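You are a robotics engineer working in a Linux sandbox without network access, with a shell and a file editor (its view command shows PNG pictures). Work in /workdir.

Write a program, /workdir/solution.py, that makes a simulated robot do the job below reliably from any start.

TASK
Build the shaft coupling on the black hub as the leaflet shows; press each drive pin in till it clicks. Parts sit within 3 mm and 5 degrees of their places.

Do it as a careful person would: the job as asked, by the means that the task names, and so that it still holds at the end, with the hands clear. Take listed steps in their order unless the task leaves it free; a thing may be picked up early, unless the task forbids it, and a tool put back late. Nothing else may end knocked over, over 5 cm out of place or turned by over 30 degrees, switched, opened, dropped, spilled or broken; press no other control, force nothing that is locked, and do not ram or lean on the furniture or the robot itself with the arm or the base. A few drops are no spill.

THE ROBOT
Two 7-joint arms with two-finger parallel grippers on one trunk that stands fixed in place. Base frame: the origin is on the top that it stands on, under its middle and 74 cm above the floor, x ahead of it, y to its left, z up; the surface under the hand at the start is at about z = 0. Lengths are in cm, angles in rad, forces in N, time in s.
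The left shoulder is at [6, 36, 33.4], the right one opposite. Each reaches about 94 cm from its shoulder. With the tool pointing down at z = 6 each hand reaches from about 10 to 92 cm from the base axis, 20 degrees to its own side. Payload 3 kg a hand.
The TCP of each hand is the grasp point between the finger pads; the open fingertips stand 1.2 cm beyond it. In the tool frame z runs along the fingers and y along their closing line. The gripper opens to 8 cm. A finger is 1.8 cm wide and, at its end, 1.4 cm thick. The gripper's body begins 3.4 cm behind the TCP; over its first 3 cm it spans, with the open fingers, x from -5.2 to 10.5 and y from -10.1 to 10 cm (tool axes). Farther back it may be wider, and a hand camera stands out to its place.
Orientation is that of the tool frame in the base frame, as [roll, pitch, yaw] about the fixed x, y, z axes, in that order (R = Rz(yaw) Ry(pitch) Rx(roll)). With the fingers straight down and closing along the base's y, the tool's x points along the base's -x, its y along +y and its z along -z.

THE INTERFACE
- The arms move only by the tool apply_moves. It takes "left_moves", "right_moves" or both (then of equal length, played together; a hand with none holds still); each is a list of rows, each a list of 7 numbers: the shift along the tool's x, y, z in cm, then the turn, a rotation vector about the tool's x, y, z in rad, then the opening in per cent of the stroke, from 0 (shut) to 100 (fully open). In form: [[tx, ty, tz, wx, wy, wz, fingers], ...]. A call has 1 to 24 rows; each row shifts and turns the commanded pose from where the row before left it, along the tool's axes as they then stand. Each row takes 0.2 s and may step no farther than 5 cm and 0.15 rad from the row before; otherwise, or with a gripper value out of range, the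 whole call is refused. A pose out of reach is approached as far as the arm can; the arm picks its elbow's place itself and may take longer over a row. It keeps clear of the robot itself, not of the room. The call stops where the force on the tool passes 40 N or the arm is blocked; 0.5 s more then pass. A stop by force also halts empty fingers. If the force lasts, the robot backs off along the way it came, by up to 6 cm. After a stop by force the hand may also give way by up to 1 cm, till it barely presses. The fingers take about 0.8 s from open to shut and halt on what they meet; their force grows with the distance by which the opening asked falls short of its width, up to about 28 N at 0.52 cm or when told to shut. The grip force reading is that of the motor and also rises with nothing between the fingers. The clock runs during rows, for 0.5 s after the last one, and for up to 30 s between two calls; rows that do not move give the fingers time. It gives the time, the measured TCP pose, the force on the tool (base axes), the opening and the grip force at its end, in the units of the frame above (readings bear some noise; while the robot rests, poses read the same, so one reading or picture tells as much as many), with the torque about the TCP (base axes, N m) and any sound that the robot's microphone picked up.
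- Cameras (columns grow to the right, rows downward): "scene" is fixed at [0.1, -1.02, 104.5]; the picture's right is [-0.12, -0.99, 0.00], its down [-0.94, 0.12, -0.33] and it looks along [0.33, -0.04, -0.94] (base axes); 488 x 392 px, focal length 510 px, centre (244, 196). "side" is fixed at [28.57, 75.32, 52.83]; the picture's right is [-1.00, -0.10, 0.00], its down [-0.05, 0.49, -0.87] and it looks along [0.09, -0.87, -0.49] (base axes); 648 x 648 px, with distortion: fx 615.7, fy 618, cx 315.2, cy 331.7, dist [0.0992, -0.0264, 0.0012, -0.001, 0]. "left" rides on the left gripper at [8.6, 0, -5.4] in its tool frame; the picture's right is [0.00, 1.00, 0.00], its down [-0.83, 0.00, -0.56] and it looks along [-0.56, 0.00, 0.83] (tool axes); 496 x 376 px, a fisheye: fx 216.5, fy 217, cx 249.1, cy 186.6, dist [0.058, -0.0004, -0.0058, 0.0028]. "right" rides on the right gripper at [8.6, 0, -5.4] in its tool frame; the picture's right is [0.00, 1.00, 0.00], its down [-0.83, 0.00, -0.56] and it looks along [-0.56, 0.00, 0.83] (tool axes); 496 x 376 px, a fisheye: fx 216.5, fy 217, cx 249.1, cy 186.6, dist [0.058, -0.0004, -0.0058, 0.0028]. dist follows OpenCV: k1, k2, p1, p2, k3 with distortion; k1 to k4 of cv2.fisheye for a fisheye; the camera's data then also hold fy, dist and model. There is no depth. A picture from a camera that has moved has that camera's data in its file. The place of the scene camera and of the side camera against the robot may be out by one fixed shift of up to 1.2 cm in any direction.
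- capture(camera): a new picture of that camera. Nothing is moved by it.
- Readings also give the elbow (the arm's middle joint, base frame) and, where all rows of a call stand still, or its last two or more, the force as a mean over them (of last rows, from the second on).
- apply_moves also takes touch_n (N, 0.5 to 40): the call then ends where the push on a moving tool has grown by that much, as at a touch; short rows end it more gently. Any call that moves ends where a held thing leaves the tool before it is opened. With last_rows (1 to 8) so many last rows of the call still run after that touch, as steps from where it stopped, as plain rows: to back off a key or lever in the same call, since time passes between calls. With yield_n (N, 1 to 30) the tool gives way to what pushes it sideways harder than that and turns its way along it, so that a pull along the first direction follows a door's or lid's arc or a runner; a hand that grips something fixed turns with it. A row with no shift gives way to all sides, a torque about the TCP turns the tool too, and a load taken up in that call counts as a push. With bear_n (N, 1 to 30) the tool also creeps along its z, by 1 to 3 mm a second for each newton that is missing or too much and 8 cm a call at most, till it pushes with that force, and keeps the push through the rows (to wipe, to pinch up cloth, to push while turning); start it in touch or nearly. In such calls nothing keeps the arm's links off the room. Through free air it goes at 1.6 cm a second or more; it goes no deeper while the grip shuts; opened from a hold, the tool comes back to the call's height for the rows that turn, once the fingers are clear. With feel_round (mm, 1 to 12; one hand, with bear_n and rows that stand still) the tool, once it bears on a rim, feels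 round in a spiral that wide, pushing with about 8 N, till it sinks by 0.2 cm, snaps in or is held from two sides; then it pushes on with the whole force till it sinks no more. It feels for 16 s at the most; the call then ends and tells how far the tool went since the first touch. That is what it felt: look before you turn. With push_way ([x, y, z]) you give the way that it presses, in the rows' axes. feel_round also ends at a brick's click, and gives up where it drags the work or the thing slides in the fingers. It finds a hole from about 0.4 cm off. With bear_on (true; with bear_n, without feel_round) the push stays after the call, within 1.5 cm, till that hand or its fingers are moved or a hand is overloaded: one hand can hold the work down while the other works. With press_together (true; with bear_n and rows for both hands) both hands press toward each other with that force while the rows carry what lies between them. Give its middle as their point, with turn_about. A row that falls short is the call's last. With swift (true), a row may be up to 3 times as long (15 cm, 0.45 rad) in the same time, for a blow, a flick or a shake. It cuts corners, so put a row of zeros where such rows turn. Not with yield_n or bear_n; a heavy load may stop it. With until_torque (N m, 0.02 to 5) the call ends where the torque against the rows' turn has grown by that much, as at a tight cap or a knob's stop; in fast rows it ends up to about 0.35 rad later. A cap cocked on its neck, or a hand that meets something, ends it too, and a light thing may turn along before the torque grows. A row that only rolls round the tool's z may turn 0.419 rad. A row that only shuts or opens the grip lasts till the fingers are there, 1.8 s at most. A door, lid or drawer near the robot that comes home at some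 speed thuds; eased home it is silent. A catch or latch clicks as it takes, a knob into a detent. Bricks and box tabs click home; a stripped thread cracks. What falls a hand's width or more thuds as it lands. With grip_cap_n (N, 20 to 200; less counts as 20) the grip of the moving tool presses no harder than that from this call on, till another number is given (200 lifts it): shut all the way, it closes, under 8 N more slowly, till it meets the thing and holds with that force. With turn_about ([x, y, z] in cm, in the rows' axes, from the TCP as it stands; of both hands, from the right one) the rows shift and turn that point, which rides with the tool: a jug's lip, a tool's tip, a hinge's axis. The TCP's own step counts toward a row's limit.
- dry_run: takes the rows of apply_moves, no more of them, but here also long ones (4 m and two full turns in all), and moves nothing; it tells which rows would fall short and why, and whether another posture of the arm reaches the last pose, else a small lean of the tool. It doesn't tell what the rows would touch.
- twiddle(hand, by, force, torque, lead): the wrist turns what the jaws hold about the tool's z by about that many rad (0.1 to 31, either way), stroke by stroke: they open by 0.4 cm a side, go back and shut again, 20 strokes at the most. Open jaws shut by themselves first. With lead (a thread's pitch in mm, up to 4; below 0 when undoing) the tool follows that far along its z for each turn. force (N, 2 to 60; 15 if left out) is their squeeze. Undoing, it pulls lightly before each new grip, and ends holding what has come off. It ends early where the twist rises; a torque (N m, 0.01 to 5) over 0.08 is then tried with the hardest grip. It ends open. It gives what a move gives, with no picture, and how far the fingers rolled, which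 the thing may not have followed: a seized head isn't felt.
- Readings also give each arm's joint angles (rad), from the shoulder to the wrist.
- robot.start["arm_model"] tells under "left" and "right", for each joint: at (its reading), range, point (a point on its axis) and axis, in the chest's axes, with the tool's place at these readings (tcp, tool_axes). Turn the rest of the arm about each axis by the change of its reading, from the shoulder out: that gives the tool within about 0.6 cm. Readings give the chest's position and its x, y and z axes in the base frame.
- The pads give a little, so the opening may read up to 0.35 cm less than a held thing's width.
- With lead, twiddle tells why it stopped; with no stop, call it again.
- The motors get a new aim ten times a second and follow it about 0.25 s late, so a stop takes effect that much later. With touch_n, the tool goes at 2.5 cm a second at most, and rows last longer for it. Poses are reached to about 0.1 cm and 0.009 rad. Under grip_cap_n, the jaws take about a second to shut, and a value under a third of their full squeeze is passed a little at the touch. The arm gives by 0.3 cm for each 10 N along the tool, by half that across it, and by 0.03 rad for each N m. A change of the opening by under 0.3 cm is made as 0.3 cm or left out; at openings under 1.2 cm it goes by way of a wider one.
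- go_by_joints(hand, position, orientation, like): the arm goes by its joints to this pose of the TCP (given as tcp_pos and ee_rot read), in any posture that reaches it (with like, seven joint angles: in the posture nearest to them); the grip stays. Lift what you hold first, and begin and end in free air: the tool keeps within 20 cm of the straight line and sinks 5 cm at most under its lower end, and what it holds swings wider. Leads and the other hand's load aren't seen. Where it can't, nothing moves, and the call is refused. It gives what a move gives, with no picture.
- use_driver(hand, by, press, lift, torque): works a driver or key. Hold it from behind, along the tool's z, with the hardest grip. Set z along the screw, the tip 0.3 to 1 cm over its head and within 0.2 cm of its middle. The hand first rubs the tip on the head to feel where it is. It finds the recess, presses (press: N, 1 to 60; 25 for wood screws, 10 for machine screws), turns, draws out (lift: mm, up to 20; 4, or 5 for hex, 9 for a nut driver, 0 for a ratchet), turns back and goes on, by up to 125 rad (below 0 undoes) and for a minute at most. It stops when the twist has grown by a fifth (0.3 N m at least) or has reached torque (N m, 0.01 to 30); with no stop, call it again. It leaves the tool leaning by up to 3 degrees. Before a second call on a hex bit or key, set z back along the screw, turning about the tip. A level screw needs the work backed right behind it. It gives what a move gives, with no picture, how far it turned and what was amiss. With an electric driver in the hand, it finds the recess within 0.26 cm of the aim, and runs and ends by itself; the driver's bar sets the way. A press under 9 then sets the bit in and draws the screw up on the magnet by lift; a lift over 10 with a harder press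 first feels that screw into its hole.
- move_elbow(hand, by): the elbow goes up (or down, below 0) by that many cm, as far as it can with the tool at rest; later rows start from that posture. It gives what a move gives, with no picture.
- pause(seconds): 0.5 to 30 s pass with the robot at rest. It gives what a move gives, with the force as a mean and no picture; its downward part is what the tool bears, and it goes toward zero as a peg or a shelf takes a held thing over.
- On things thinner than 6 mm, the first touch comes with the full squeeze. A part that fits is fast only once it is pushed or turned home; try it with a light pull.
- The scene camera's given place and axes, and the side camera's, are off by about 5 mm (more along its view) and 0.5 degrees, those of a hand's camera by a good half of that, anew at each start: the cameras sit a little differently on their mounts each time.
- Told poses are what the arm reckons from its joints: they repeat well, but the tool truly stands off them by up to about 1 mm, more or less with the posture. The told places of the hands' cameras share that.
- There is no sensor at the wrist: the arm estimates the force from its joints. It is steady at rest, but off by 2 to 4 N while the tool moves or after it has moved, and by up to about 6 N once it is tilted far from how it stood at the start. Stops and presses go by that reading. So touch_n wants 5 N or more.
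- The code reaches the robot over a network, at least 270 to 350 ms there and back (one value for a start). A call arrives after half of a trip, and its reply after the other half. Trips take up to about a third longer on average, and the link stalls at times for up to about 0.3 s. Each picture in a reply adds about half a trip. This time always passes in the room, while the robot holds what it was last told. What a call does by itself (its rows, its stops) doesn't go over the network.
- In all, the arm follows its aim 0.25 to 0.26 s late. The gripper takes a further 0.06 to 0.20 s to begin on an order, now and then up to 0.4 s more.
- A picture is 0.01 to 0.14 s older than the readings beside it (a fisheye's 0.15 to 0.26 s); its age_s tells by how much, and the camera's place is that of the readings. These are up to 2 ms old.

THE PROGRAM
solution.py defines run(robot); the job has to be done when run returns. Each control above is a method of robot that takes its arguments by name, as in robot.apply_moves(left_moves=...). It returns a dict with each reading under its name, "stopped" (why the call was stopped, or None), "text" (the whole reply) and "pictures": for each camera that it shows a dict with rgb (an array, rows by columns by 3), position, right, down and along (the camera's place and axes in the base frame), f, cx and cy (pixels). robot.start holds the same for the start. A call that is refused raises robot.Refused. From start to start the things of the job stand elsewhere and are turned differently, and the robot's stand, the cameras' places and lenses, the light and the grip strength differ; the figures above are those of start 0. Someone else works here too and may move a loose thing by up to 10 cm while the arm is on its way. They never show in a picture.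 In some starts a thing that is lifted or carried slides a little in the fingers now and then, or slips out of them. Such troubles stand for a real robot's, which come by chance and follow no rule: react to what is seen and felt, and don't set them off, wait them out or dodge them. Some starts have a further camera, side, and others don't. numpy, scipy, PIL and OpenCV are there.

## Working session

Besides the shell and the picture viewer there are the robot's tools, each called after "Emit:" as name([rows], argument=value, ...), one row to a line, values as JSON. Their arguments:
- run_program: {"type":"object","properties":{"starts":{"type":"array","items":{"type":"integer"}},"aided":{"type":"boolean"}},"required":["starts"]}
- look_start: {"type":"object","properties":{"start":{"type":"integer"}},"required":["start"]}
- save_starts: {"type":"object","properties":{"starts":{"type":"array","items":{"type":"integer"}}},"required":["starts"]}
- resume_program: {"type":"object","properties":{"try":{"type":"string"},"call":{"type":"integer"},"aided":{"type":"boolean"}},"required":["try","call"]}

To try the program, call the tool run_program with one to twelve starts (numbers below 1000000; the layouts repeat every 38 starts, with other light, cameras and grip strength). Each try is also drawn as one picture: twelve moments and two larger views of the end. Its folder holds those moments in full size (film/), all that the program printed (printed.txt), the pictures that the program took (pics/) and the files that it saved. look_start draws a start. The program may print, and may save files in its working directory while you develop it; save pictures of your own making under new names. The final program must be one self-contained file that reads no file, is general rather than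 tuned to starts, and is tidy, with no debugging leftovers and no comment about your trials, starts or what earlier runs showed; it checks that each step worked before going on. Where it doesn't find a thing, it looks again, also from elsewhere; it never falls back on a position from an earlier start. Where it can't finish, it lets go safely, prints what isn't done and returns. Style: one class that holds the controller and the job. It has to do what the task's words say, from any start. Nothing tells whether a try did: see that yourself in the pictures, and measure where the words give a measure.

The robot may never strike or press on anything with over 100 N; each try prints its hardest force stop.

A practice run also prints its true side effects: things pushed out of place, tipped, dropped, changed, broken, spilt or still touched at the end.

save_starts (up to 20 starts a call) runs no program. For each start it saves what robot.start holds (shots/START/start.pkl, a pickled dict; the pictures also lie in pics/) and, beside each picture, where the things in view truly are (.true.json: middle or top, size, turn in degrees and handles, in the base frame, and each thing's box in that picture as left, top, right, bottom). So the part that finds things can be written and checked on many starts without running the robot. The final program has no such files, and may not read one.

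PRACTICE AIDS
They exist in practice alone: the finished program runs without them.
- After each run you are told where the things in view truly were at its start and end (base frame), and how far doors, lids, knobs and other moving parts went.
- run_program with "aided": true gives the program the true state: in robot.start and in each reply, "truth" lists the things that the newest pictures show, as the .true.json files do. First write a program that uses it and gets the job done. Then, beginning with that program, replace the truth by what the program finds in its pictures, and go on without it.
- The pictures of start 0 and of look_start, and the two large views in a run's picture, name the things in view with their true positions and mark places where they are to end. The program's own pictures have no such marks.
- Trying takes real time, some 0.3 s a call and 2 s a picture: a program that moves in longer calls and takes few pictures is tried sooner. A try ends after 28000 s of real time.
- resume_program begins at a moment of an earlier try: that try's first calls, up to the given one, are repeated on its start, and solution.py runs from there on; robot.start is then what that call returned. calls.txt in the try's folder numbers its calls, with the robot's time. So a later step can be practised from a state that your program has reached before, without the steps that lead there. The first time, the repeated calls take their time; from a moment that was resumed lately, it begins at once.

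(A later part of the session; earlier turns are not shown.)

```bash
cd /workdir && cat src/f_x_stray.py src/g_job.py; cat proxy.py exp.py exp_drop.py
```

```text
    # ------------------------------------------------------------------ strays

    def unexplained(self, view, kind):
        """The view without the known things that have the colour of a kind of part."""
        alike = [other for other in COLOUR if COLOUR[other] == COLOUR[kind]]
        blocks = self.stack_blocks([[other for other in stack if other in alike] for stack in self.stacks])
        blocks += [b for part in self.parts if part.kind in alike for b in self.part_blocks(part)]
        if COLOUR[kind] == "pale":
            blocks += [block(self.site(index), FACE, 0.9, bottom=FACE) for index in HOLES]
            blocks += [block(self.hub.xy, SPIGOT_TOP, PARTS["hub"].width / 2, bottom=FACE)]
        return masked(view, *(hull(b, 0.25) for b in blocks))

    def odd_spots(self, view, kind):
        """Small patches of a kind's colour in a view that no known part accounts for."""
        cell = 0.25
        points, seen = top_view(self.unexplained(view, kind), self.table, 2.5, cell, view.position[2])
        mask, r = getattr(seen, COLOUR[kind]), np.hypot(*stencil(cell, 5.5))
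        score = share(mask, r < 1.3) - 3 * share(mask, (r > 4) & (r < 5.5))
        return [points[i, j] for i, j, _ in peaks(score, 0.25, 4 / cell)
                if self.on_table(points[i, j, :2], 2) and gaps(np.r_[points[i, j, :2], 2.5, 0][None], self.fixtures()) > 0]

    def locate(self, kind, near):
        """Where the lines of sight to an odd patch meet, from all round; None if they do not."""
        views = [self.look_at(OTHER, near, 18, 0.4, aim=0.4)]
        views += [self.look_at(OTHER, near, 18, 0.0, azimuth_of(views[0].tool[1]) + turn, 0.5) for turn in (0, 2.1, -2.1)]
        for view in views:
            self.note(view)
        cell = 0.2
        sideways = np.arange(-6, 6, cell)
        points = at(near) + np.stack(np.meshgrid(sideways, sideways, np.arange(-2, 9, cell), indexing="ij"), -1)
        votes = sum(getattr(colours(self.unexplained(view, kind), points.reshape(len(points), -1, 3)), COLOUR[kind])
                    .reshape(points.shape[:3]).astype(float) for view in views)
        density = gaussian_filter(votes, 0.6 / cell)
        around = np.linalg.norm(points - points.reshape(-1, 3)[density.argmax()], axis=-1) < 3.2
        body = points[around & (votes > 0.7 * votes[around].max())]
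        self.robot.note("LOCATE", kind, near.round(1), round(density.max(), 2), votes.max(), len(body), body.mean(0).round(2), self.robot.fitted(kind, body.mean(0)))
        if density.max() < 1.3 or not self.missing(kind):
            return None
        longest = np.linalg.eigh(np.cov(body[:, :2].T))[1][:, 1]
        return Record(kind=kind, xy=body[:, :2].mean(0), z=body[:, 2].mean(), yaw=np.arctan2(longest[1], longest[0]))

    def stray_grasp(self, stray):
        """The best way to grip a part that lies anyhow: a pin across its length, a ring across its widest."""
        width, best = PARTS[stray.kind].width, None
        turns = np.array([0, 0.25, -0.25] if stray.kind == "pin" else np.pi / 2 + AZIMUTHS[:12])
        blocks = self.obstacles() + [TOP]
        for depth, play, tilt, hand in product((0.8, 0.45, 0.1), (1.8, 0.9), (0.0, 0.3, -0.3, 0.6), OTHER):
            least = 4 * (0.8 - depth) + 1.5 * (play < 1) + 4 * abs(tilt)
            if best and best.cost < least:
                continue
            height = max(stray.z - depth + least_height(tilt) - 0.17, least_height(tilt))
            grasps = [Record(hand=hand, turn=turn, tilt=tilt, width=width, opening=width + play, room=0.3,
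                             offset=at((stray.z - height) * np.tan(tilt) * heading(turn), height),
                             cost=least + (stray.z < 1.8) * 6 * abs(wrap(turn - turns[0], np.pi)))
                      for turn in np.r_[turns, turns + np.pi]]
            for grasp, cost in zip(grasps, self.grasp_costs(hand, stray, grasps, blocks)):
                grasp.cost += cost
                if grasp.cost < (best.cost if best else np.inf):
                    best = grasp
        return best

    def lay_right(self, stray, grasp):
        """Moves a stray to a free spot and sets it down aslant, from where any part falls the right way up."""
        hand = grasp.hand
        position, axes = self.grasp_pose(stray, grasp)
        self.travel(hand, position - 5.5 * axes[:, 2], axes)
        self.arms[hand].opening = grasp.opening
        self.lower(hand, position, 1.5, force=6.0, may_fall_short=True)
        self.set_fingers(hand, 0, rest=3)
        if not self.holds(hand):
            self.arms[hand].bad_poses.append((position, axes))
            raise RuntimeError(f"the {hand} hand has not got hold of the stray {stray.kind}")
        tilt = min(grasp.tilt + 0.85, max(TILTS))
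        base = at(stray.xy, stray.z - PARTS[stray.kind].height / 2) - self.pose(hand)[0]
        self.arms[hand].load = Record(kind=stray.kind, base=axes.T @ base, axes=axes.T,
                                      grasp=changed(grasp, turn=0.0, tilt=tilt, offset=least_height(tilt) * UP))
        self.lost = None
        self.withdraw(hand, position[2] + 7)
        self.put_down(hand)

    def drag(self, part, top):
        """Draws a part that cannot be gripped into the open, under the shut fingertips."""
        radius, blocks = PARTS[part.kind].radius, self.obstacles(part)
        paths = at(part.xy, top) + np.linspace(0, DRAG, 7)[:, None] * heading(AZIMUTHS)[:, None]
        hindrance = np.minimum(gaps(np.insert(paths[:, 1:, None], 3, 0.0, -1), blocks) - radius, 0.3).sum(1)
        ends = np.insert(paths[:, -1:] * [1, 1, 0], 3, radius, -1)
        merit = 3 * hindrance + np.minimum(gaps(ends, blocks), 5) - 9 * ~self.on_table(ends[:, 0, :2], 8)
        fingers = finger_balls(0.0)
        for way, tilt, ahead in product(heading(AZIMUTHS[np.argsort(-merit)[:3]]), (0.0, 0.5, 0.8, 0.95), (0.0, 0.5, 1.0, 1.7)):
            if ahead > radius + (0.6 if tilt == 0 else -0.1):
                continue
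            axes = downward(AZIMUTHS, tilt)
            touching = at(part.xy, top) + ahead * way - axes @ [-0.9 * (tilt > 0), 0, TIP]
            options = []
            for hand in OTHER:
                costs = sum(self.costs(hand, touching + 0.05 * UP + run * way, axes, fingers, blocks, approach, 0.15)
                            for run, approach in ((0, 6.0), (DRAG / 3, 0), (2 * DRAG / 3, 0), (DRAG, 0)))
                options.append((costs.min(), hand, touching[costs.argmin()], axes[costs.argmin()]))
            cost, hand, position, axes = min(options, key=lambda option: option[0])
            if np.isfinite(cost):
                self.robot.note("DRAG", part.kind, part.xy.round(2), round(top, 2), way.round(2), tilt, ahead, hand)
                self.travel(hand, position - 5.5 * axes[:, 2], axes)
                self.set_fingers(hand, 0)
                self.lower(hand, position, 1.5, force=5.0, may_fall_short=True)
                if not self.reading["stopped"]:
                    self.move(hand, position - 0.6 * UP, step=0.1, touch_n=5.0, may_fall_short=True)
                self.move(hand, self.pose(hand)[0] - 0.15 * UP, may_fall_short=True)
                self.move(hand, self.arms[hand].aim[0] + DRAG * way, step=0.3, touch_n=15.0, may_fall_short=True)
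                self.withdraw(hand)
                self.forget(part)
                self.lost = Record(kind=part.kind, xy=part.xy + DRAG * way[:2])
                return
        raise RuntimeError(f"no hand can get at the {part.kind}")

    def rescue(self, kind, views):
        """One try at getting a stray that shows in the views onto the open table; tells whether there was one."""
        for spot in chain.from_iterable(self.odd_spots(view, kind) for view in views):
            stray = self.missing(kind) and self.locate(kind, spot)
            if stray:
                self.lost = stray
                grasp = self.stray_grasp(stray)
                if grasp:
                    self.lay_right(stray, grasp)
                else:
                    self.drag(stray, stray.z + min(PARTS[kind].radius, PARTS[kind].height / 2))
                return True
        return False

    def find_lost(self):
        """One try at finding a lost part near its last place, and at putting it right."""
        kind = self.lost.kind
        view = self.look_at(OTHER, at(self.lost.xy), 28, 0.55, aim=0.55)
        self.note(view)
        if not self.rescue(kind, [view]):
            self.lost = None

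    # ------------------------------------------------------------------ the job

    def loose(self, kind):
        """The loose parts of a kind, those near the hub first."""
        return sorted((part for part in self.parts if part.kind == kind), key=lambda part: apart(part.xy, self.hub.xy))

    def search(self, kind):
        """Looks all over the table for a part, first lying as it should and then anyhow."""
        for spots, height in ((SURVEY, 40), ([self.hub.xy] + SEARCH, 32)):
            views = self.sweep(spots, height, lambda: self.loose(kind))
            if self.loose(kind) or self.rescue(kind, views):
                return
        raise RuntimeError(f"no {kind} is to be seen")

    def set_aside(self, parts, wanted=lambda part: True, keep_out=()):
        """One try at laying the first of the parts that a hand can get at on a free spot, or else one in the way."""
        for part in chain(parts, chain.from_iterable(map(self.blockers, parts))):
            grasp = self.any_grasp(part)
            if grasp:
                if self.pick(part, grasp):
                    self.put_down(grasp.hand, wanted, keep_out)
                return
        part = parts[0]
        self.note(self.look_at(OTHER, at(part.xy), 18))
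        if self.knows(part) and not self.any_grasp(part):
            self.drag(part, 2 * PIN.radius if part.kind == "pin" else PARTS[part.kind].height)

    def place_hub(self):
        """One try at bringing the hub where the hands reach all of it; tells whether it is there."""
        goal = self.hub_place()
        if apart(goal, self.hub.xy) < 1:
            return True
        way = [block(xy, FACE, PARTS["hub"].radius + 1.5) for xy in np.linspace(self.hub.xy, goal, 5)]
        in_the_way = [part for part in self.parts if gaps(np.r_[part.xy, 1, self.span(part)][None], way) < 0]
        if in_the_way:
            self.set_aside(in_the_way, keep_out=[block(goal, FACE, 11)] + way)
            return False
        grasp = self.any_grasp(self.hub, self.obstacles(self.hub) + self.part_blocks(self.hub)[:1])
        if not grasp:
            return True
        hand = grasp.hand
        self.look_at_hub(hand, self.hub.yaw + grasp.turn, tilt=grasp.tilt)
        position, axes = self.grasp_pose(self.hub, grasp)
        self.travel(hand, position - 5.5 * axes[:, 2], axes)
        self.grip(self.hub, grasp)
        position, by = self.arms[hand].aim[0], at(goal - self.hub.xy)
        try:
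            for waypoint in (position + 0.6 * UP, position + 0.6 * UP + by):
                self.move(hand, waypoint, step=0.4)
            self.move(hand, position + by, step=0.2, touch_n=10.0)
        finally:
            self.hub.xy = self.hub.xy + (self.pose(hand)[0] - position)[:2]
            self.release(hand, grasp.opening)
        self.withdraw(hand)
        for hand in OTHER:
            self.calibrate(hand)
        return False

    def make_room(self):
        """One try at laying aside a part that the pins on the hub would hem in; tells whether there is none."""
        built = self.fixtures() + self.part_blocks(self.hub) + self.stack_blocks([["pin"] for _ in HOLES])
        hemmed = [part for part in self.parts if not self.any_grasp(part, built, [1]) and self.any_grasp(part)]
        if hemmed:
            self.set_aside(hemmed)
        return not hemmed

    def fetch(self, kind, index):
        """Brings a part to its place. One that lies badly for that is only laid better."""
        seat_costs = {hand: self.best_seat(hand, kind, index)[0] for hand in OTHER}
        if np.isinf(min(seat_costs.values())):
            raise RuntimeError(f"no hand reaches the {kind}'s place")
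        parts = self.loose(kind)
        for part in parts:
            grasp = self.direct_grasp(part, seat_costs)
            if grasp:
                if self.pick(part, grasp):
                    self.seat(self.hand_over(grasp.hand) if kind == "pin" else grasp.hand, index)
                return
        self.set_aside(parts, lambda laid: self.direct_grasp(laid, seat_costs))

    def fit(self, kind, index):
        """One try at fitting a part; tells whether it is fitted."""
        if self.unchecked:
            self.check_again(index)
        elif self.lost:
            self.find_lost()
        elif self.loose(kind):
            self.fetch(kind, index)
        else:
            self.search(kind)
        return kind in self.stacks[index]

    def clear_hands(self):
        """Brings both hands into free air, empty."""
        for hand, arm in self.arms.items():
            if not arm.load and self.reading[hand + "_grip_force"] > 3 and self.reading[hand + "_width"] > 0.3:
                self.release(hand, self.reading[hand + "_width"] + 1.2)
            self.withdraw(hand)
        for hand, arm in self.arms.items():
            self.back_out(hand)
            if arm.load:
                self.put_down(hand)

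    def persist(self, step, *arguments):
        """Tries a step till it tells that it is done."""
        for attempt in range(TRIES):
            if attempt % (TRIES // 2) == 0:
                for arm in self.arms.values():
                    arm.bad_poses = []
            try:
                self.clear_hands()
                if step(*arguments):
                    return
            except (RuntimeError, self.robot.Refused) as trouble:
                print(f"Trouble: {trouble}")
                self.robot.note("TROUBLE", trouble)
        raise RuntimeError(f"{step.__name__} fails {TRIES} times over")

    def stand_down(self):
        """Leaves both hands empty and clear of the work, as far as that can be done."""
        for step, *arguments in ((self.clear_hands,), *product((self.let_go, self.park), OTHER)):
            try:
                step(*arguments)
            except (RuntimeError, self.robot.Refused) as trouble:
                print(f"Trouble: {trouble}")

    def let_go(self, hand):
        """Sets a part that is still held down on whatever lies below."""
        load = self.arms[hand].load
        if load:
            self.move(hand, at(self.pose(hand)[0]), step=0.3, touch_n=7.0, may_fall_short=True)
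            self.release(hand, load.grasp.width + 1.0)
            self.withdraw(hand, self.pose(hand)[0][2] + 8)

    def build(self):
        try:
            for step in (self.survey, self.place_hub, self.make_room):
                self.persist(step)
            for kind, index in STEPS:
                self.persist(self.fit, kind, index)
        except RuntimeError as trouble:
            print(f"Giving up: {trouble}")
        self.stand_down()
        missing = [kind for kind, index in STEPS if kind not in self.stacks[index]]
        print("Not fitted: " + ", ".join(missing) if missing else "The coupling is built.")


import pickle, time, traceback
class Proxy:
    def __init__(s,robot):
        s._r=robot; s.start=robot.start; s.Refused=robot.Refused; s.out=open('out.txt','w',buffering=1); s.n=0; s.truth=robot.start.get('truth'); s.b=None; s.wall={}; s.t0=time.time()
    def watch(s,b):
        import copy
        s.b=b; s.L=[]; old=b.view_of; oldm=b.measure
        def view_of(hand,pic):
            p=dict(pic); p['png']=cv2.imencode('.png',p.pop('rgb'))[1]
            s.L.append(dict(n=s.n,who=s.who,hand=hand,pic=p,pose=b.pose(hand),opening=b.reading[hand+'_width'],truth=s.truth,state=copy.deepcopy({k:getattr(b,k) for k in('arms','parts','hub','stacks','rack','leaflet','table')})))
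            return old(hand,pic)
        def measure(views,part):
            import sys
            r=oldm(views,part); f=sys._getframe(1); f=f.f_back if f.f_code.co_name[0]=='<' else f
            if f.f_code.co_name not in('spot_parts','find_hub'): s.note('     m',part.kind,len(views),r.xy.round(2),round(r.yaw,3),'rise',round(r.rise,2),'fit',round(r.fit,2),s.off(r))
            return r
        b.view_of=view_of; b.measure=measure
    def off(s,r):
        if not s.truth: return ''
        t=min(s.truth,key=lambda t:apart(t['centre'],r.xy))
        return ('err',(r.xy-t['centre'][:2]).round(2).tolist()) if apart(t['centre'],r.xy)<1.5 else ''
    def fitted(s,kind,xy):
        T=[t for t in s.truth or [] if {'cover':'driven'}.get(kind,kind) in t['name'] and apart(t['centre'],xy)<3]
        return [(np.round(np.array(t['centre'])-at(xy),2).tolist(),t['tilt']) for t in T]
    def save(s): s.note('WALL',s.wall,time.time()-s.t0,time.process_time(),time.ctime(s.t0)); pickle.dump(s.L,open('log.pkl','wb'))
    def note(s,*a): print(*a,file=s.out)
    def __getattr__(s,name):
        def f(**k):
            import sys
            fr=sys._getframe(1); who=[]
            while fr and fr.f_code.co_name not in('run','build'):
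                if fr.f_code.co_name[0]!='<': who.append(fr.f_code.co_name)
                fr=fr.f_back
            who=s.who='/'.join(who[::-1])
            h=k.get('hand') or k.get('camera') or ('left' if 'left_moves' in k else 'right')
            t0=time.time()
            try: r=getattr(s._r,name)(**k)
            except s.Refused as e:
                s.note('   REFUSED',who,h,np.round(k.get('position',0),1),np.round(k.get('like',0),2),str(e)[:150]); raise
            s.wall[name]=s.wall.get(name,0)+time.time()-t0; s.n+=1; s.truth=r.get('truth',s.truth)
            if name=='pause': s.note(s.n,who,'PAUSE',r['left_width'],r['left_grip_force'],r['right_width'],r['right_grip_force']); return r
            if name=='capture': s.note(s.n,who,h,'PIC'); return r
            ex=[l[:170] for l in r['text'].split('\n') if not l.startswith(('left_','right_','chest','time','left joints','right joints','stops so','head pan'))]
            if name=='dry_run': s.note(s.n,who,h,ex); return r
            s.note(s.n,r['time_s'],who,h[0],r[h+'_tcp_pos'],'F',r[h+'_contact_force'],'w',r[h+'_width'],r[h+'_grip_force'],*([np.round(r[h+'_joint angles'],1)] if name=='go_by_joints' else []),*ex,s.inhand(r,h))
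            return r
        return f
    def inhand(s,r,h):
        if not s.truth or not s.b or not s.b.arms[h].load: return ''
        p=np.array(r[h+'_tcp_pos']); R=Rotation.from_euler('xyz',r[h+'_ee_rot']).as_matrix()
        t=min(s.truth,key=lambda t:np.linalg.norm(t['centre']-p))
        return f"<{t['name'][-6:]} {np.round(R.T@(t['centre']-p),2)} {t['tilt']}>" if np.linalg.norm(t['centre']-p)<4 else ''

def run(robot):
    robot=Proxy(robot); b=CouplingBuilder(robot); robot.watch(b)
    try: b.build()
    except Exception: robot.note(traceback.format_exc()); print(traceback.format_exc()[-400:])
    robot.save()

class Tester(CouplingBuilder):
    def maybe_drop(self, hand, p):
        key=(sum(map(len,self.stacks)))
        if key in self.dropped or self.rng.random()>p: return
        self.dropped.add(key); kind=self.arms[hand].load.kind
        where=self.rng.choice(['hub','hub','hub','hub','rack','cover','table','part'])
        cover=[q for q in self.parts if q.kind=='cover']; others=[q for q in self.parts if q.kind!='cover' and 20<q.xy[0]<50]
        if kind=='cover': return
        if where=='cover' and (not cover or COLOUR[kind]=='pale') or where=='part' and not others: where='hub'
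        d=heading(self.rng.uniform(0,7))
        target={'hub':lambda:at(self.hub.xy)+d*7*np.sqrt(self.rng.random()),'rack':lambda:at(self.rack[0][:2])+d*3,'cover':lambda:at(cover[0].xy)+d*4.5,
                'table':lambda:at(self.free_spots(Record(kind='collar'))[0]),'part':lambda:at(others[self.rng.integers(len(others))].xy)+d*1.0}[where]()
        d=heading(self.rng.uniform(0,7)); z=13.0 if kind!='pin' else 14.0
        c=self.costs(hand,np.tile(target+z*UP-3*d,(24,1)),downward(AZIMUTHS),finger_balls(3.0),self.obstacles(),0)+self.costs(hand,np.tile(target+z*UP+3*d,(24,1)),downward(AZIMUTHS),finger_balls(3.0),self.obstacles(),0)
        if np.isinf(c.min()): return
        self.travel(hand,target+z*UP-3*d,downward(AZIMUTHS[c.argmin()]))
        self.robot.note('DROP',kind,where,target.round(1),'hub',self.hub.xy.round(1))
        self.arms[hand].opening=PARTS[kind].width+1.5
        self.move(hand,target+z*UP+3*d,step=2.0,rest=2)
    def seat(self,hand,index):
        self.maybe_drop(hand,0.15 if self.arms[hand].load.kind=='pin' else 0.4); super().seat(hand,index)
    def hand_over(self,giver):
        self.maybe_drop(giver,0.25); return super().hand_over(giver)
    def rescue(self,kind,views):
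        if self.lost:
            T=[(np.round(t['centre'],1).tolist(),t['tilt']) for t in self.robot.truth or [] if kind in t['name'] and apart(t['centre'],self.lost.xy)<14 and not (t['tilt']<5 and any(apart(t['centre'],self.site(i))<0.6 for i in HOLES))]
            self.robot.note('LANDED',kind,'missing',self.missing(kind),T)
        return super().rescue(kind,views)
    def persist(self,step,*a):
        try: super().persist(step,*a)
        except RuntimeError as e:
            self.robot.note('GAVEUP',e); print('GAVEUP',e,a); self.lost=None; self.fails+=1
            if self.fails>=2: raise

TRIES=12
def run(robot):
    seed=int(abs(robot.start['left_tcp_pos'][0])*1000+abs(robot.start['right_tcp_pos'][1])*100)+SEED
    robot=Proxy(robot); b=Tester(robot); robot.watch(b); b.rng=np.random.default_rng(seed); b.dropped=set(); b.fails=0
    import builtins
    said=[]; globals()['print']=lambda *a,**k: builtins.print(*a,**k) if k or not str(a[0]).startswith('Trouble') else None
    try: b.build()
    except Exception: robot.note(traceback.format_exc()); print(traceback.format_exc()[-400:])
    robot.save()
SEED=0
```

```bash
cd /workdir && cat ev.sh sh.sh tr.sh; ls runs/022_start33; grep -n -E "DROP|LANDED|LOCATE|DRAG|TROUBLE|SHOWS pin|SHORT pin|PRESS pin|GAVEUP" runs/022_start33/out.txt | cut -c1-220 | head -60
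```

```text
#!/bin/bash
# ev.sh run : events, repeated lines folded
for r in "$@"; do echo "== $r"; awk '{ if ($1 ~ /^[0-9]+$/) n=$1; if ($0 ~ /^(DROP|LANDED|LOCATE|DRAG|TROUBLE|GAVEUP|SHAKE)/ && $0 !~ /slipped/) print n, $0 }' runs/$r/out.txt | sed -e 's/, /,/g; s/  */ /g; s/\[ /[/g; s/ \]/]/g; s/missing //' | awk '{k=$2$3$4$5$6$7; if (k==p) {c++; next}; if (c) print "   x" c; c=0; p=k; print} END{if (c) print "   x" c}' | cut -c1-${W:-130}; done
#!/bin/bash
# sh.sh run from to : compact log lines between call numbers
awk -v a=$2 -v b=$3 '{ if ($1 ~ /^[0-9]+$/) n=$1; if (n>=a && n<=b) print }' runs/$1/out.txt | sed -e 's/stopped in row \([0-9]*\) ([a-z ]*): the force on the tool changed.*/TOUCH@\1/' -e 's#persist/##; s#fit/##; s#/move##; s#look_at_hub/look_at#hub#; s#travel/follow#go#; s#set_fingers#f#; s#, #,#g; s/it found no way there; nothing moved//' | cut -c1-${4:-190}
#!/bin/bash
# tr.sh run pattern occurrence before after : log lines around a match
n=$(grep -n "$2" runs/$1/out.txt | sed -n ${3:-1}p | cut -d: -f1)
sed -n $((n-${4:-10})),$((n+${5:-0}))p runs/$1/out.txt | sed -e 's/stopped in row \([0-9]*\) ([a-z ]*): the force on the tool changed[^<]*/TOUCH@\1 /' -e 's#persist/##; s#fit/##; s#/move##; s#look_at_hub/look_at#hub#; s#travel/follow#go#; s#set_fingers#f#; s#, #,#g; s/hardest press[^:]*: [0-9]* N//; s/the [a-z]* tool went since the first touch//; s/stopped in row . ([a-z]* hand): it sank[^<]*/SANK /' | grep -v PIC | cut -c1-${6:-170}
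calls.txt
film
film.png
log.pkl
out.txt
pics
printed.txt
solution.py
92:DROP pin hub [33.7  1.5  0. ] hub [33.1 -0.3]
97:TROUBLE the pin slipped out of the right hand
101:LANDED pin missing False []
128:SHORT pin False [ 0.05 -0.02  1.19]
132:SHOWS pin 0 True 0.0 []
160:SHORT pin False [-0.04  0.02  1.13]
164:SHOWS pin 1 True 0.0 []
187:DROP pin table [46. 10.  0.] hub [33.  -0.4]
192:TROUBLE the pin slipped out of the right hand
197:LANDED pin missing False []
223:SHORT pin False [-0.02  0.01  1.34]
227:SHOWS pin 2 True 0.0 []
255:SHORT pin False [0.   0.02 1.39]
263:PRESS pin True 0.01
265:SHOWS pin 3 True 0.01 [([-0.16, -0.17, 4.6], 1)]
308:SHORT pin False [-0.01  0.02  1.38]
312:SHOWS pin 4 True 0.0 []
361:SHORT pin False [ 0.01 -0.05  0.8 ]
364:SHOWS pin 5 True 0.0 []
432:DROP collar hub [30.8 -0.3  0. ] hub [33.1 -0.1]
437:TROUBLE the collar slipped out of the right hand
441:LANDED collar missing True [([30.1, -0.9, 4.7], 150)]
452:LOCATE collar [29.6 -1.1  2.5] 2.39 4.0 1169 [30.19 -0.82  4.43] [([-0.09, -0.08, 4.7], 150)]
453:DRAG collar [30.19 -0.82] 4.83 [-0.71 -0.71  0.  ] 0.0 1.7 left
464:LANDED collar missing True [([30.1, -0.9, 4.7], 150)]
474:LOCATE collar [30.6 -0.6  2.5] 2.48 4.0 1255 [30.13 -0.87  4.36] [([-0.03, -0.03, 4.7], 150)]
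475:DRAG collar [30.13 -0.87] 4.76 [-0.71 -0.71  0.  ] 0.0 1.7 left
486:LANDED collar missing True [([30.1, -0.9, 4.7], 150)]
496:LOCATE collar [30.6 -0.6  2.5] 2.5 4.0 1254 [30.13 -0.9   4.38] [([-0.03, 0.0, 4.7], 150)]
497:DRAG collar [30.13 -0.9 ] 4.78 [-0.71 -0.71  0.  ] 0.0 1.7 left
508:LANDED collar missing True [([30.1, -1.0, 4.7], 151)]
518:LOCATE collar [30.6 -0.6  2.5] 2.49 4.0 1251 [30.1  -0.91  4.36] [([0.0, -0.09, 4.7], 151)]
640:DROP collar hub [37.2 -3.7  0. ] hub [32.9 -0.1]
645:TROUBLE the collar slipped out of the right hand
648:LANDED collar missing True [([39.0, -6.2, 0.4], 180), ([30.5, -1.9, 4.7], 150)]
658:LOCATE collar [30.2 -2.1  2.5] 2.41 4.0 1027 [30.57 -2.06  4.2 ] [([-0.07, 0.16, 4.7], 150), ([-2.17, 1.76, 4.2], 0)]
720:DROP collar hub [36.7 -0.6  0. ] hub [32.6 -0.5]
725:TROUBLE the collar slipped out of the left hand
728:LANDED collar missing True [([30.5, -4.7, 4.2], 180), ([37.0, -3.0, 4.2], 180)]
739:LOCATE collar [37.  -3.4  2.5] 1.91 4.0 811 [37.11 -3.19  4.17] [([-0.11, 0.19, 4.2], 180), ([0.19, 2.89, 4.2], 0)]
740:DRAG collar [37.11 -3.19] 4.57 [ 0.87 -0.5   0.  ] 0.0 0.0 left
751:LANDED collar missing False [([30.5, -4.7, 4.2], 180), ([40.8, -4.6, 0.4], 0)]
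792:DROP buffer hub [28.4 -2.6  0. ] hub [32.7 -0.4]
797:TROUBLE the buffer slipped out of the right hand
800:LANDED buffer missing True [([27.0, -3.9, 4.8], 0), ([27.5, -13.6, 1.0], 0)]
810:LOCATE buffer [26.7 -4.3  2.5] 3.23 4.0 3013 [27.11 -3.83  4.41] [([-0.11, -0.07, 4.8], 0)]
896:DROP buffer table [46. 10.  0.] hub [32.6 -0.5]
901:TROUBLE the buffer slipped out of the left hand
904:LANDED buffer missing False [([47.0, 12.2, 1.0], 0), ([41.2, 17.6, 1.0], 0)]
946:DROP buffer rack [35.9 20.1  0. ] hub [32.6 -0.5]
951:TROUBLE the buffer slipped out of the left hand
954:LANDED buffer missing True [([35.7, 20.6, 3.3], 90)]
965:LOCATE buffer [35.5 20.7  2.5] 3.65 4.0 2839 [35.79 20.61  2.86] [([-0.09, -0.01, 3.3], 90)]
```

```bash
cd /workdir && cat off.py lay.py; ls runs/022_start33/film | head -20; cat runs/022_start33/printed.txt | tail -20
```

```text
from core import *; from tools import *
import time,glob,collections
np.set_printoptions(precision=3,suppress=True,linewidth=170)
class R: pass
def builder(n):
    r=R(); r.start=pickle.load(open(f'shots/{n%38}/start.pkl','rb')); return CouplingBuilder(r)
def view(b,l):
    b.reading=dict(b.reading); h=l['hand']; b.reading[h+'_tcp_pos']=l['pose'][0]; b.reading[h+'_ee_rot']=Rotation.from_matrix(l['pose'][1]).as_euler('xyz'); b.reading[h+'_width']=l['opening']
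    return b.view_of(h,l['pic'])
def draw(v,outs,rgb,k=3):
    im=cv2.resize(rgb[...,::-1],None,fx=k,fy=k,interpolation=cv2.INTER_CUBIC)
    for o in outs:
        for u in project(v,o[1]): cv2.circle(im,tuple(((u+.5)*k-.5).round().astype(int).tolist()),1,(255,0,255),-1)
    return im
def mosaic(b,V,z=0,cell=1/6):
    x,y=np.meshgrid(np.arange(80,-5,-cell),np.arange(62,-62,-cell),indexing='ij'); P=np.dstack([x,y,0*x+z]); best=np.full(x.shape,1e9); im=np.zeros(P.shape)
    for v in V:
        c=np.moveaxis(sample(v,project(v,P)),0,-1); d=np.linalg.norm(P-v.position,axis=-1); d[~np.isfinite(c[...,0])]=1e9
        m=d<best; best[m]=d[m]; im[m]=c[m]
    im=np.clip(im*[80,98,83],0,255).astype(np.uint8)[...,::-1].copy()
    for k in b.obstacles():
        g=gaps(np.c_[P.reshape(-1,3)+[0,0,.1],np.zeros(x.size)][:,None],[k]).reshape(x.shape)
        cs,_=cv2.findContours((g<0).astype(np.uint8),cv2.RETR_LIST,cv2.CHAIN_APPROX_NONE); cv2.drawContours(im,cs,-1,(255,0,255),1)
    return im
def load(run):
    L=pickle.load(open(glob.glob(f'runs/{run}/log.pkl')[0],'rb')); b=builder(int(run.split('start')[1]))
    for l in L: l['pic']['rgb']=cv2.imdecode(l['pic']['png'],1)
    return b,L
def restore(b,l):
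    import copy
    for k,x in copy.deepcopy(l['state']).items(): setattr(b,k,x)
    return view(b,l)
from off import *
LAY=pickle.load(open('layouts.pkl','rb'))
KIND={'driving hub':'hub','driven hub':'cover','brass collar':'collar','rubber buffer':'buffer','nylon spacer':'spacer','drive pin':'pin'}
def layout(n):
    b=builder(n); (rx,ry),T=LAY[n]
    b.rack=[block((rx,ry),RACK_TOP,half=(4.0,6.4)),block((rx,ry),0.8,half=(0.9,8.4))]
    b.table=np.array([[rx-43,ry-83],[rx+42.5,ry+41.]])
    b.leaflet=block((rx+21.5+19.5,ry-21),LEAFLET_TOP,half=(20,22),lean=LEAFLET_LEAN)
    P=[Record(kind=KIND[t['name']],xy=np.array(t['centre'][:2]),yaw=np.radians(t['yaw']),range=10) for t in T]
    b.hub=[p for p in P if p.kind=='hub'][0]; b.parts=[p for p in P if p.kind not in('hub','pin')]
    return b
00_0s.png
01_58s.png
02_127s.png
03_180s.png
04_295s.png
05_464s.png
06_713s.png
07_932s.png
08_1148s.png
09_1342s.png
10_1660s.png
11_2026s.png
The coupling is built.
```

View /workdir/runs/022_start33/film.png

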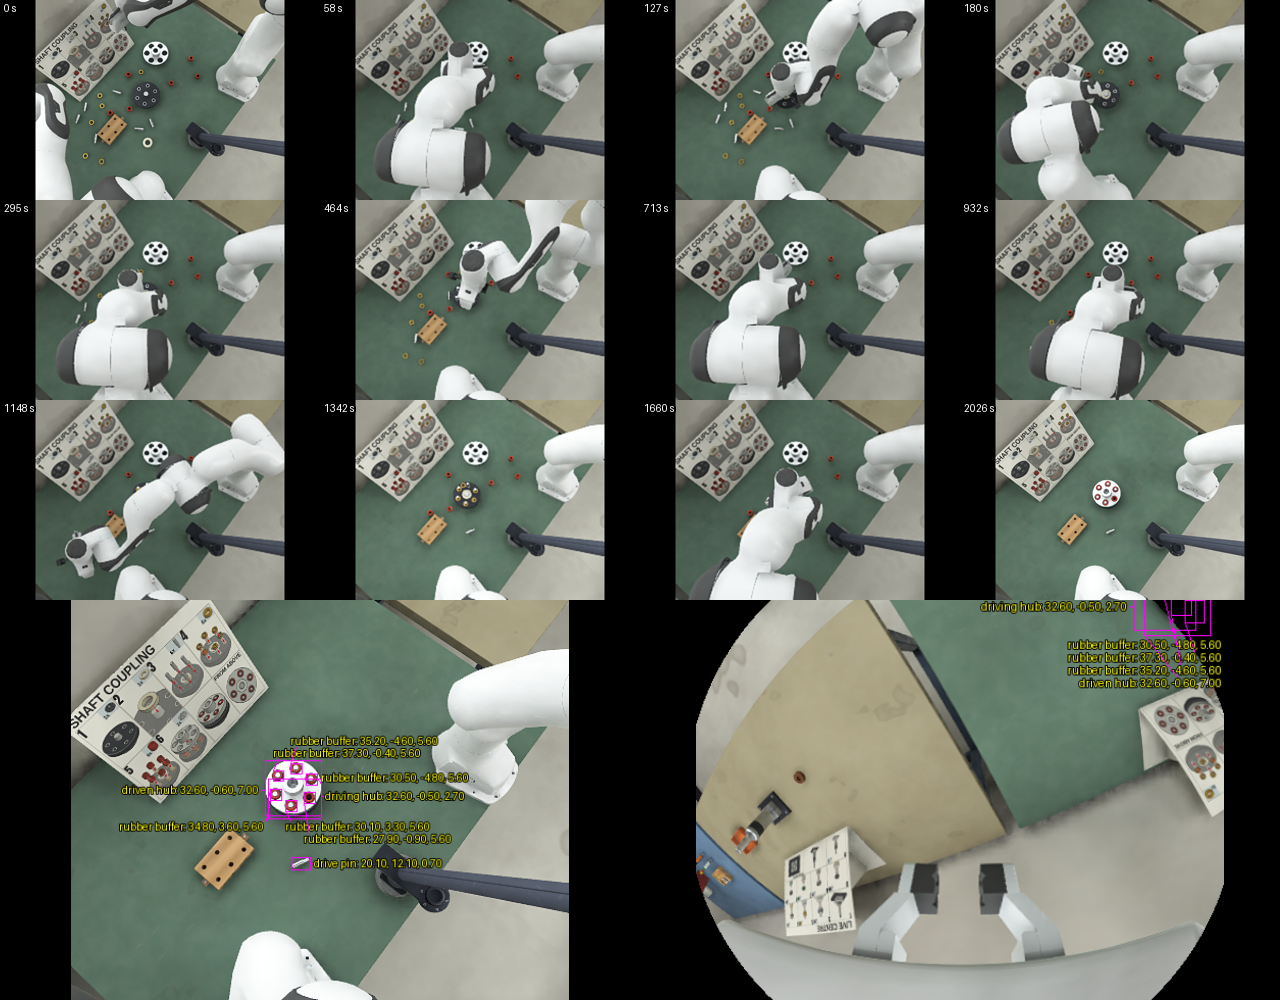

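```bash
cd /workdir && ./sh.sh 022_start33 75 110 200; ./sh.sh 022_start33 170 200 200
```

```text
75 168.2 persist/find_lost/look_at/go l [39.8,-2.51,18.86] F [-1.9,0.9,0.5] w 8.0 0.1 [ 0.9  0.4 -0.1  1.9  0.   1.4  0. ] 
76 persist/find_lost/look_at/look left PIC
LANDED pin missing False []
77 173.7 persist/fetch/pick/look_at/go l [41.09,5.68,9.48] F [1.1,-1.4,-0.1] w 8.0 0.1 [ 0.6  0.2  0.1  2.5 -0.   0.4 -2.1] 
78 persist/fetch/pick/look_at/look left PIC
79 175.9 persist/fetch/pick/go l [46.51,7.65,6.89] F [-1.3,0.6,0.6] w 8.0 0.0 [ 0.6  0.4  0.   2.4 -0.   0.4 -2.2] 
80 persist/fetch/pick/look left PIC
     m pin 1 [46.26  7.54] 0.346 rise 0.0 fit 0.79 
     m pin 2 [46.12  7.48] 0.34 rise 0.04 fit 0.94 
81 179.7 persist/fetch/pick/grip/lower l [46.52,7.61,1.97] F [-0.5,-0.1,1.4] w 2.91 0.1 
82 181.0 persist/fetch/pick/grip/lower l [46.45,7.64,1.43] F [0.8,0.0,0.7] w 2.91 0.0 
83 182.6 persist/fetch/pick/grip/close_on/f l [46.45,7.64,1.43] F [0.8,0.1,0.7] w 1.28 25.7 
84 184.3 persist/fetch/pick/withdraw l [46.45,7.63,10.57] F [-1.3,0.8,-2.2] w 1.28 24.7 
85 187.2 persist/fetch/hand_over/hand_over/go l [41.95,-15.04,18.01] F [0.5,0.8,1.1] w 1.28 25.2 [ 0.8  0.3  0.2  2.1  0.3  0.4 -0.8] 
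86 191.7 persist/fetch/hand_over/hand_over/go r [42.96,-24.04,20.56] F [-0.3,-1.3,-0.8] w 2.88 0.0 [-1.3  0.1  1.2  2.6  1.2  1.3 -2.6] 
87 195.8 persist/fetch/hand_over/hand_over r [42.33,-17.5,18.19] F [-0.2,-1.9,-1.2] w 2.88 0.1 
88 197.3 persist/fetch/hand_over/hand_over/close_on/f r [42.34,-17.48,18.18] F [0.8,-1.8,-1.0] w 1.31 25.3 
89 199.0 persist/fetch/hand_over/hand_over/release/f l [41.98,-15.01,17.99] F [0.7,0.2,1.0] w 2.88 0.0 
90 200.6 persist/fetch/hand_over/hand_over l [41.66,-11.92,26.37] F [-0.4,-0.1,-1.0] w 2.88 0.1 
91 204.0 persist/fetch/seat/seat/hub/park/go l [37.96,57.99,43.98] F [0.5,0.1,0.7] w 2.88 0.0 [-0.6 -0.5 -0.   2.3 -0.   1.4 -0.1] 
   REFUSED persist/fetch/seat/seat/hub/go right [38.4 -0.2 19. ] [ 1.08  0.03 -0.25  2.44  0.01  0.67  0.81] 
92 208.0 persist/fetch/seat/seat/hub/go/follow r [38.22,-12.73,12.68] F [-1.2,0.5,1.6] w 1.31 24.7 [-0.1  0.1  0.5  2.5  0.6  0.9 -0.9] 
93 211.5 persist/fetch/seat/seat/hub/go/follow r [38.45,-0.22,19.04] F [-3.0,0.3,-0.8] w 1.31 25.1 [ 1.   0.  -0.1  2.4  0.   0.7  0.8] 
94 212.9 persist/fetch/seat/seat/hub/go r [38.44,-0.21,13.1] F [-1.4,2.6,0.5] w 1.31 25.6 [ 0.9  0.2 -0.   2.5  0.   0.5  0.8] 
95 persist/fetch/seat/seat/hub/look right PIC
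     m hub 1 [33.05 -0.27] 0.015 rise 0.01 fit 0.88 ('err',[0.15,0.03])
96 214.8 persist/fetch/seat/seat/go r [37.71,-0.19,12.65] F [-2.1,1.8,0.5] w 1.31 24.6 [ 0.9  0.2 -0.1  2.5  0.   0.5  0.8] 
97 217.5 persist/fetch/seat/seat/thread/lower r [37.75,-0.22,8.66] F [-2.2,0.2,1.0] w 1.31 24.7 
98 220.6 persist/fetch/seat/seat/thread/lower r [37.76,-0.22,7.84] F [-1.9,0.1,2.4] w 1.31 25.3 TOUCH@11
SHORT pin False [ 0.05 -0.02  1.19]
99 224.3 persist/fetch/seat/seat/thread r [37.75,-0.22,6.9] F [-1.6,0.7,1.6] w 1.31 25.0 the right tool went since the first touch: [-0.02,-0.02,-0.95] stopped in row 5 (right hand): it sank and bears
100 226.9 persist/fetch/seat/seat/thread r [37.85,-0.21,6.22] F [-1.8,-0.9,11.6] w 1.31 25.2 heard: snap 
101 229.1 persist/fetch/seat/seat/release/f r [37.84,-0.22,6.21] F [-1.2,0.6,0.4] w 2.02 0.1 
SHOWS pin 0 True 0.0 []
102 230.3 persist/fetch/seat/seat/check_seat/withdraw r [37.65,-0.23,10.47] F [-1.1,0.6,0.2] w 2.02 0.0 
103 236.0 persist/fetch/pick/look_at/go r [20.78,11.79,15.55] F [-1.4,1.8,-1.0] w 2.02 0.0 [ 1.1  0.2  0.1  2.4 -0.   0.6 -2.4] 
104 237.3 persist/fetch/pick/look_at/go r [20.79,11.8,9.51] F [-1.7,2.2,-0.2] w 2.02 0.0 [ 1.2  0.3  0.1  2.4 -0.1  0.4 -2.4] 
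105 persist/fetch/pick/look_at/look right PIC
106 239.7 persist/fetch/pick/go r [25.6,14.94,6.88] F [0.1,1.0,0.2] w 2.02 0.1 [ 1.1  0.5  0.1  2.2 -0.1  0.5 -2.5] 
107 persist/fetch/pick/look right PIC
     m pin 1 [25.39 14.81] 0.569 rise 0.0 fit 0.94 
     m pin 2 [25.27 14.75] 0.577 rise 0.17 fit 1.05 
108 243.6 persist/fetch/pick/grip/lower r [25.59,14.97,1.93] F [0.7,0.9,1.7] w 2.91 0.0 
109 244.8 persist/fetch/pick/grip/lower r [25.57,14.93,1.44] F [0.7,1.0,1.8] w 2.91 0.0 
110 246.3 persist/fetch/pick/grip/close_on/f r [25.57,14.93,1.44] F [0.6,1.0,1.8] w 1.28 24.6 
170 394.9 persist/fetch/seat/seat/hub/park/go l [37.97,58.02,44.02] F [-1.3,-0.9,-0.5] w 2.9 0.1 [-0.6 -0.5 -0.   2.3 -0.   1.4 -0.1] 
171 398.8 persist/fetch/seat/seat/hub/go r [30.26,4.15,19.07] F [-2.2,0.4,0.1] w 1.31 24.9 [-0.3 -0.   1.4  2.5  0.   0.7 -1.1] 
172 401.9 persist/fetch/seat/seat/hub/go r [30.27,4.21,13.1] F [-1.8,1.4,1.1] w 1.31 25.1 [ 0.9  0.1  0.2  2.5 -0.   0.5 -1.1] 
173 persist/fetch/seat/seat/hub/look right PIC
     m hub 1 [33.02 -0.11] 0.049 rise -0.0 fit 0.84 ('err',[0.12,0.09])
     m hub 1 [33.02 -0.11] 0.049 rise 0.0 fit 0.83 ('err',[0.12,0.09])
174 404.0 persist/fetch/seat/seat/go r [30.52,3.79,12.67] F [-0.9,1.4,0.3] w 1.31 24.8 [ 0.9  0.1  0.1  2.5 -0.   0.5 -1.1] 
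175 406.7 persist/fetch/seat/seat/thread/lower r [30.48,3.79,8.63] F [-1.1,-0.4,1.1] w 1.31 25.7 
176 409.3 persist/fetch/seat/seat/thread/lower r [30.47,3.82,7.99] F [-2.3,-1.2,1.3] w 1.31 24.8 TOUCH@9
SHORT pin False [-0.02  0.01  1.34]
177 412.4 persist/fetch/seat/seat/thread r [30.43,3.79,7.05] F [-3.2,-1.0,1.6] w 1.31 24.7 the right tool went since the first touch: [-0.05,0.0,-0.92] stopped in row 5 (right hand): it sank and bears
178 415.5 persist/fetch/seat/seat/thread r [30.42,3.88,6.35] F [-7.0,-4.0,17.6] w 1.33 25.3 heard: snap 
179 418.0 persist/fetch/seat/seat/release/f r [30.4,3.87,6.35] F [-1.7,-0.1,2.0] w 2.02 0.1 
SHOWS pin 2 True 0.0 []
180 419.3 persist/fetch/seat/seat/check_seat/withdraw r [30.45,3.78,10.51] F [-1.0,-0.1,-0.3] w 2.02 0.1 
181 422.9 persist/fetch/pick/look_at/park/go r [37.97,-58.02,44.08] F [0.2,0.3,0.1] w 2.02 0.0 [-0.6 -0.5 -0.   2.3 -0.   1.4 -0.1] 
182 425.3 persist/fetch/pick/look_at/go l [54.1,25.06,9.43] F [1.2,1.2,0.1] w 2.9 0.0 [ 0.2  0.3 -0.   2.4  0.   0.4 -0.9] 
183 persist/fetch/pick/look_at/look left PIC
184 427.5 persist/fetch/pick/go l [51.82,30.35,6.87] F [1.1,0.0,-0.2] w 2.9 0.1 [ 0.1  0.3 -0.   2.5  0.   0.3 -1.1] 
185 persist/fetch/pick/look left PIC
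     m pin 1 [51.89 30.09] 1.982 rise 0.0 fit 0.96 ('err',[-0.01,0.09])
     m pin 2 [51.94 30.03] 1.986 rise 0.12 fit 1.01 ('err',[0.04,0.03])
186 431.3 persist/fetch/pick/grip/lower l [51.85,30.34,1.93] F [-0.3,-0.3,0.8] w 2.9 0.0 
187 432.5 persist/fetch/pick/grip/lower l [51.84,30.34,1.39] F [0.7,-0.2,1.4] w 2.9 0.0 
188 434.0 persist/fetch/pick/grip/close_on/f l [51.84,30.34,1.41] F [0.4,0.1,1.6] w 1.28 25.1 
189 435.7 persist/fetch/pick/withdraw l [51.74,30.38,10.53] F [0.4,1.8,-0.3] w 1.28 25.4 <ve pin [-0.32  0.03  0.73] 90>
190 437.7 persist/fetch/hand_over/hand_over/go l [51.77,30.39,16.53] F [0.3,-0.2,-2.5] w 1.28 25.1 [ 0.6  0.  -0.5  2.5  0.   0.6 -1.1] <ve pin [-0.36  0.1   0.73] 90>
191 440.6 persist/fetch/hand_over/hand_over/go l [42.13,-14.95,18.01] F [0.8,1.7,-0.4] w 1.28 24.9 [ 0.8  0.3  0.2  2.1  0.3  0.4 -0.8] <ve pin [-0.35  0.01  0.67] 70>
192 445.1 persist/fetch/hand_over/hand_over/go r [42.92,-24.0,20.6] F [-1.7,-0.7,0.9] w 2.02 0.1 [-1.3  0.1  1.1  2.6  1.2  1.3 -2.6] 
193 449.2 persist/fetch/hand_over/hand_over r [42.28,-17.48,18.15] F [-1.2,0.1,0.5] w 2.91 0.0 
194 450.7 persist/fetch/hand_over/hand_over/close_on/f r [42.33,-17.46,18.15] F [1.3,-0.4,0.2] w 1.31 24.8 
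195 453.1 persist/fetch/hand_over/hand_over/release/f l [42.03,-15.05,18.0] F [0.4,2.3,0.1] w 2.88 0.1 
196 454.8 persist/fetch/hand_over/hand_over l [41.66,-11.9,26.41] F [0.4,-0.9,-0.5] w 2.88 0.1 
197 458.2 persist/fetch/seat/seat/hub/park/go l [37.96,58.0,44.08] F [1.1,1.6,-1.5] w 2.88 0.1 [-0.6 -0.5 -0.   2.3 -0.   1.4 -0.1] 
198 464.2 persist/fetch/seat/seat/hub/go r [28.0,-1.77,19.06] F [0.8,1.9,-2.2] w 1.31 24.8 [ 1.8 -0.3 -0.9  2.7 -0.3  0.7 -2.2] <ve pin [-0.01  0.04  2.06] 0>
199 465.7 persist/fetch/seat/seat/hub/go r [28.02,-1.71,13.11] F [-1.6,1.9,-1.1] w 1.31 25.3 [ 1.9 -0.  -0.9  2.7 -0.   0.4 -2.4] <ve pin [-0.02 -0.01  2.11] 0>
200 persist/fetch/seat/seat/hub/look right PIC
     m hub 1 [33.01 -0.11] 0.047 rise 0.0 fit 0.83 ('err',[0.11,0.09])
```

```bash
cd /workdir && sed -n 518,545p runs/022_start33/out.txt | cut -c1-200 | sed -e 's#persist/##; s#fit/##; s#/move##'
```

```text
LOCATE collar [30.6 -0.6  2.5] 2.49 4.0 1251 [30.1  -0.91  4.36] [([0.0, -0.09, 4.7], 151)]
424 973.6 persist/find_lost/rescue/rescue/lay_right/travel/park/travel/follow l [37.96, 57.98, 44.04] F [0.4, -1.1, -2.4] w 0.0 19.6 [-0.6 -0.5 -0.   2.3 -0.   1.4 -0.1] 
425 976.7 persist/find_lost/rescue/rescue/lay_right/travel/follow r [24.5, 1.0, 16.02] F [-0.1, 1.8, 0.1] w 3.86 0.1 [ 0.6 -0.   0.6  2.6 -0.9  0.8 -0.8] 
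426 979.3 persist/find_lost/rescue/rescue/lay_right/travel/follow r [26.24, 0.44, 10.32] F [-0.4, 1.9, 0.2] w 3.86 0.0 [ 1.5  0.2 -0.3  2.6 -1.   0.7 -0.7] 
427 981.9 persist/find_lost/rescue/rescue/lay_right/lower r [28.36, -0.34, 7.05] F [-0.6, 1.5, -0.4] w 3.25 0.1 
428 984.6 persist/find_lost/rescue/rescue/lay_right/lower r [29.26, -0.59, 5.75] F [-0.9, 2.9, -0.5] w 3.25 0.1 
429 986.7 persist/find_lost/rescue/rescue/lay_right/set_fingers r [29.18, -0.59, 5.91] F [-1.3, 1.6, 3.6] w 1.28 25.2 
430 988.3 persist/find_lost/rescue/rescue/lay_right/withdraw r [24.68, 0.93, 12.78] F [0.2, 1.8, -2.6] w 1.28 25.1 heard: pop <ve pin [-1.36  0.06  0.74] 11>
   REFUSED persist/find_lost/rescue/rescue/lay_right/put_down/look_at/travel/follow right [22.4 15.7  8.2] [1.18 0.66 0.05 1.75 0.07 1.3  0.15] it found no way there; nothing moved
431 990.7 persist/find_lost/rescue/rescue/lay_right/put_down/look_at/travel/follow/follow r [27.19, 7.86, 11.29] F [-2.5, 3.0, -0.2] w 1.28 25.1 [ 1.3  0.4 -0.1  2.2 -0.5  1.  -0.3] <ve pi
   REFUSED persist/find_lost/rescue/rescue/lay_right/put_down/look_at/travel/follow/follow right [22.4 15.7  8.2] [1.18 0.66 0.05 1.75 0.07 1.3  0.15] it found no way there; nothing moved
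432 994.0 persist/find_lost/rescue/rescue/lay_right/put_down/look_at/travel/follow/follow r [22.52, 15.79, 8.32] F [-0.1, 2.2, -1.3] w 1.28 25.2 <ve pin [-1.37 -0.03  0.81] 10>
433 persist/find_lost/rescue/rescue/lay_right/put_down/look_at/look right PIC
434 996.4 persist/find_lost/rescue/rescue/lay_right/put_down/travel/follow r [20.48, 12.24, 5.29] F [-0.6, 2.3, 0.1] w 1.28 25.6 [1.1 0.9 0.1 1.5 0.1 1.7 0.2] <ve pin [-1.41 -0.02  0.77] 3
435 999.0 persist/find_lost/rescue/rescue/lay_right/put_down/lower r [19.31, 10.25, 3.7] F [-1.0, 2.9, 2.7] w 1.28 25.1 stopped in row 9 (right hand): the force on the tool changed by
436 1000.9 persist/find_lost/rescue/rescue/lay_right/put_down/release/set_fingers r [19.31, 10.25, 3.7] F [-0.8, 2.6, 1.1] w 3.38 0.1 
437 1002.9 persist/find_lost/rescue/rescue/lay_right/put_down/withdraw r [24.06, 18.4, 10.34] F [-3.6, 4.0, 0.2] w 3.38 0.0 
438 1007.2 persist/fetch/pick/look_at/travel/follow r [40.01, -18.0, 30.06] F [-2.1, 0.8, -0.7] w 3.38 0.1 [ 0.6 -0.5 -0.1  2.6 -0.   1.   0.5] 
439 1011.3 persist/fetch/pick/look_at/travel/follow r [12.79, 8.02, 10.5] F [-0.5, -0.5, -0.8] w 3.38 0.0 [ 1.4  0.2  0.   2.6 -0.   0.4 -1.7] 
440 persist/fetch/pick/look_at/look right PIC
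441 1016.6 persist/fetch/pick/look_at/travel/follow r [50.62, 28.28, 10.46] F [-2.6, 2.3, -1.1] w 3.38 0.1 [ 1.   1.1 -0.   1.   0.   1.1  0.7] 
442 persist/fetch/pick/look_at/look right PIC
443 1019.0 persist/fetch/pick/travel/follow r [45.51, 27.07, 6.97] F [-1.7, 2.5, -0.2] w 3.38 0.0 [ 1.   0.9  0.   1.3 -0.   0.9  0.8] 
444 persist/fetch/pick/look right PIC
     m collar 1 [45.44 27.06] 0.0 rise 0.0 fit 0.68 ('err', [0.04, 0.06])
     m collar 2 [45.46 27.05] 0.0 rise 0.04 fit 0.69 ('err', [0.06, 0.05])
445 1022.7 persist/fetch/pick/grip/lower r [45.53, 27.08, 2.04] F [-1.2, 1.2, -0.2] w 3.87 0.0 
446 1024.0 persist/fetch/pick/grip/lower r [45.53, 27.07, 1.49] F [-1.4, 0.5, -0.2] w 3.87 0.1 
```

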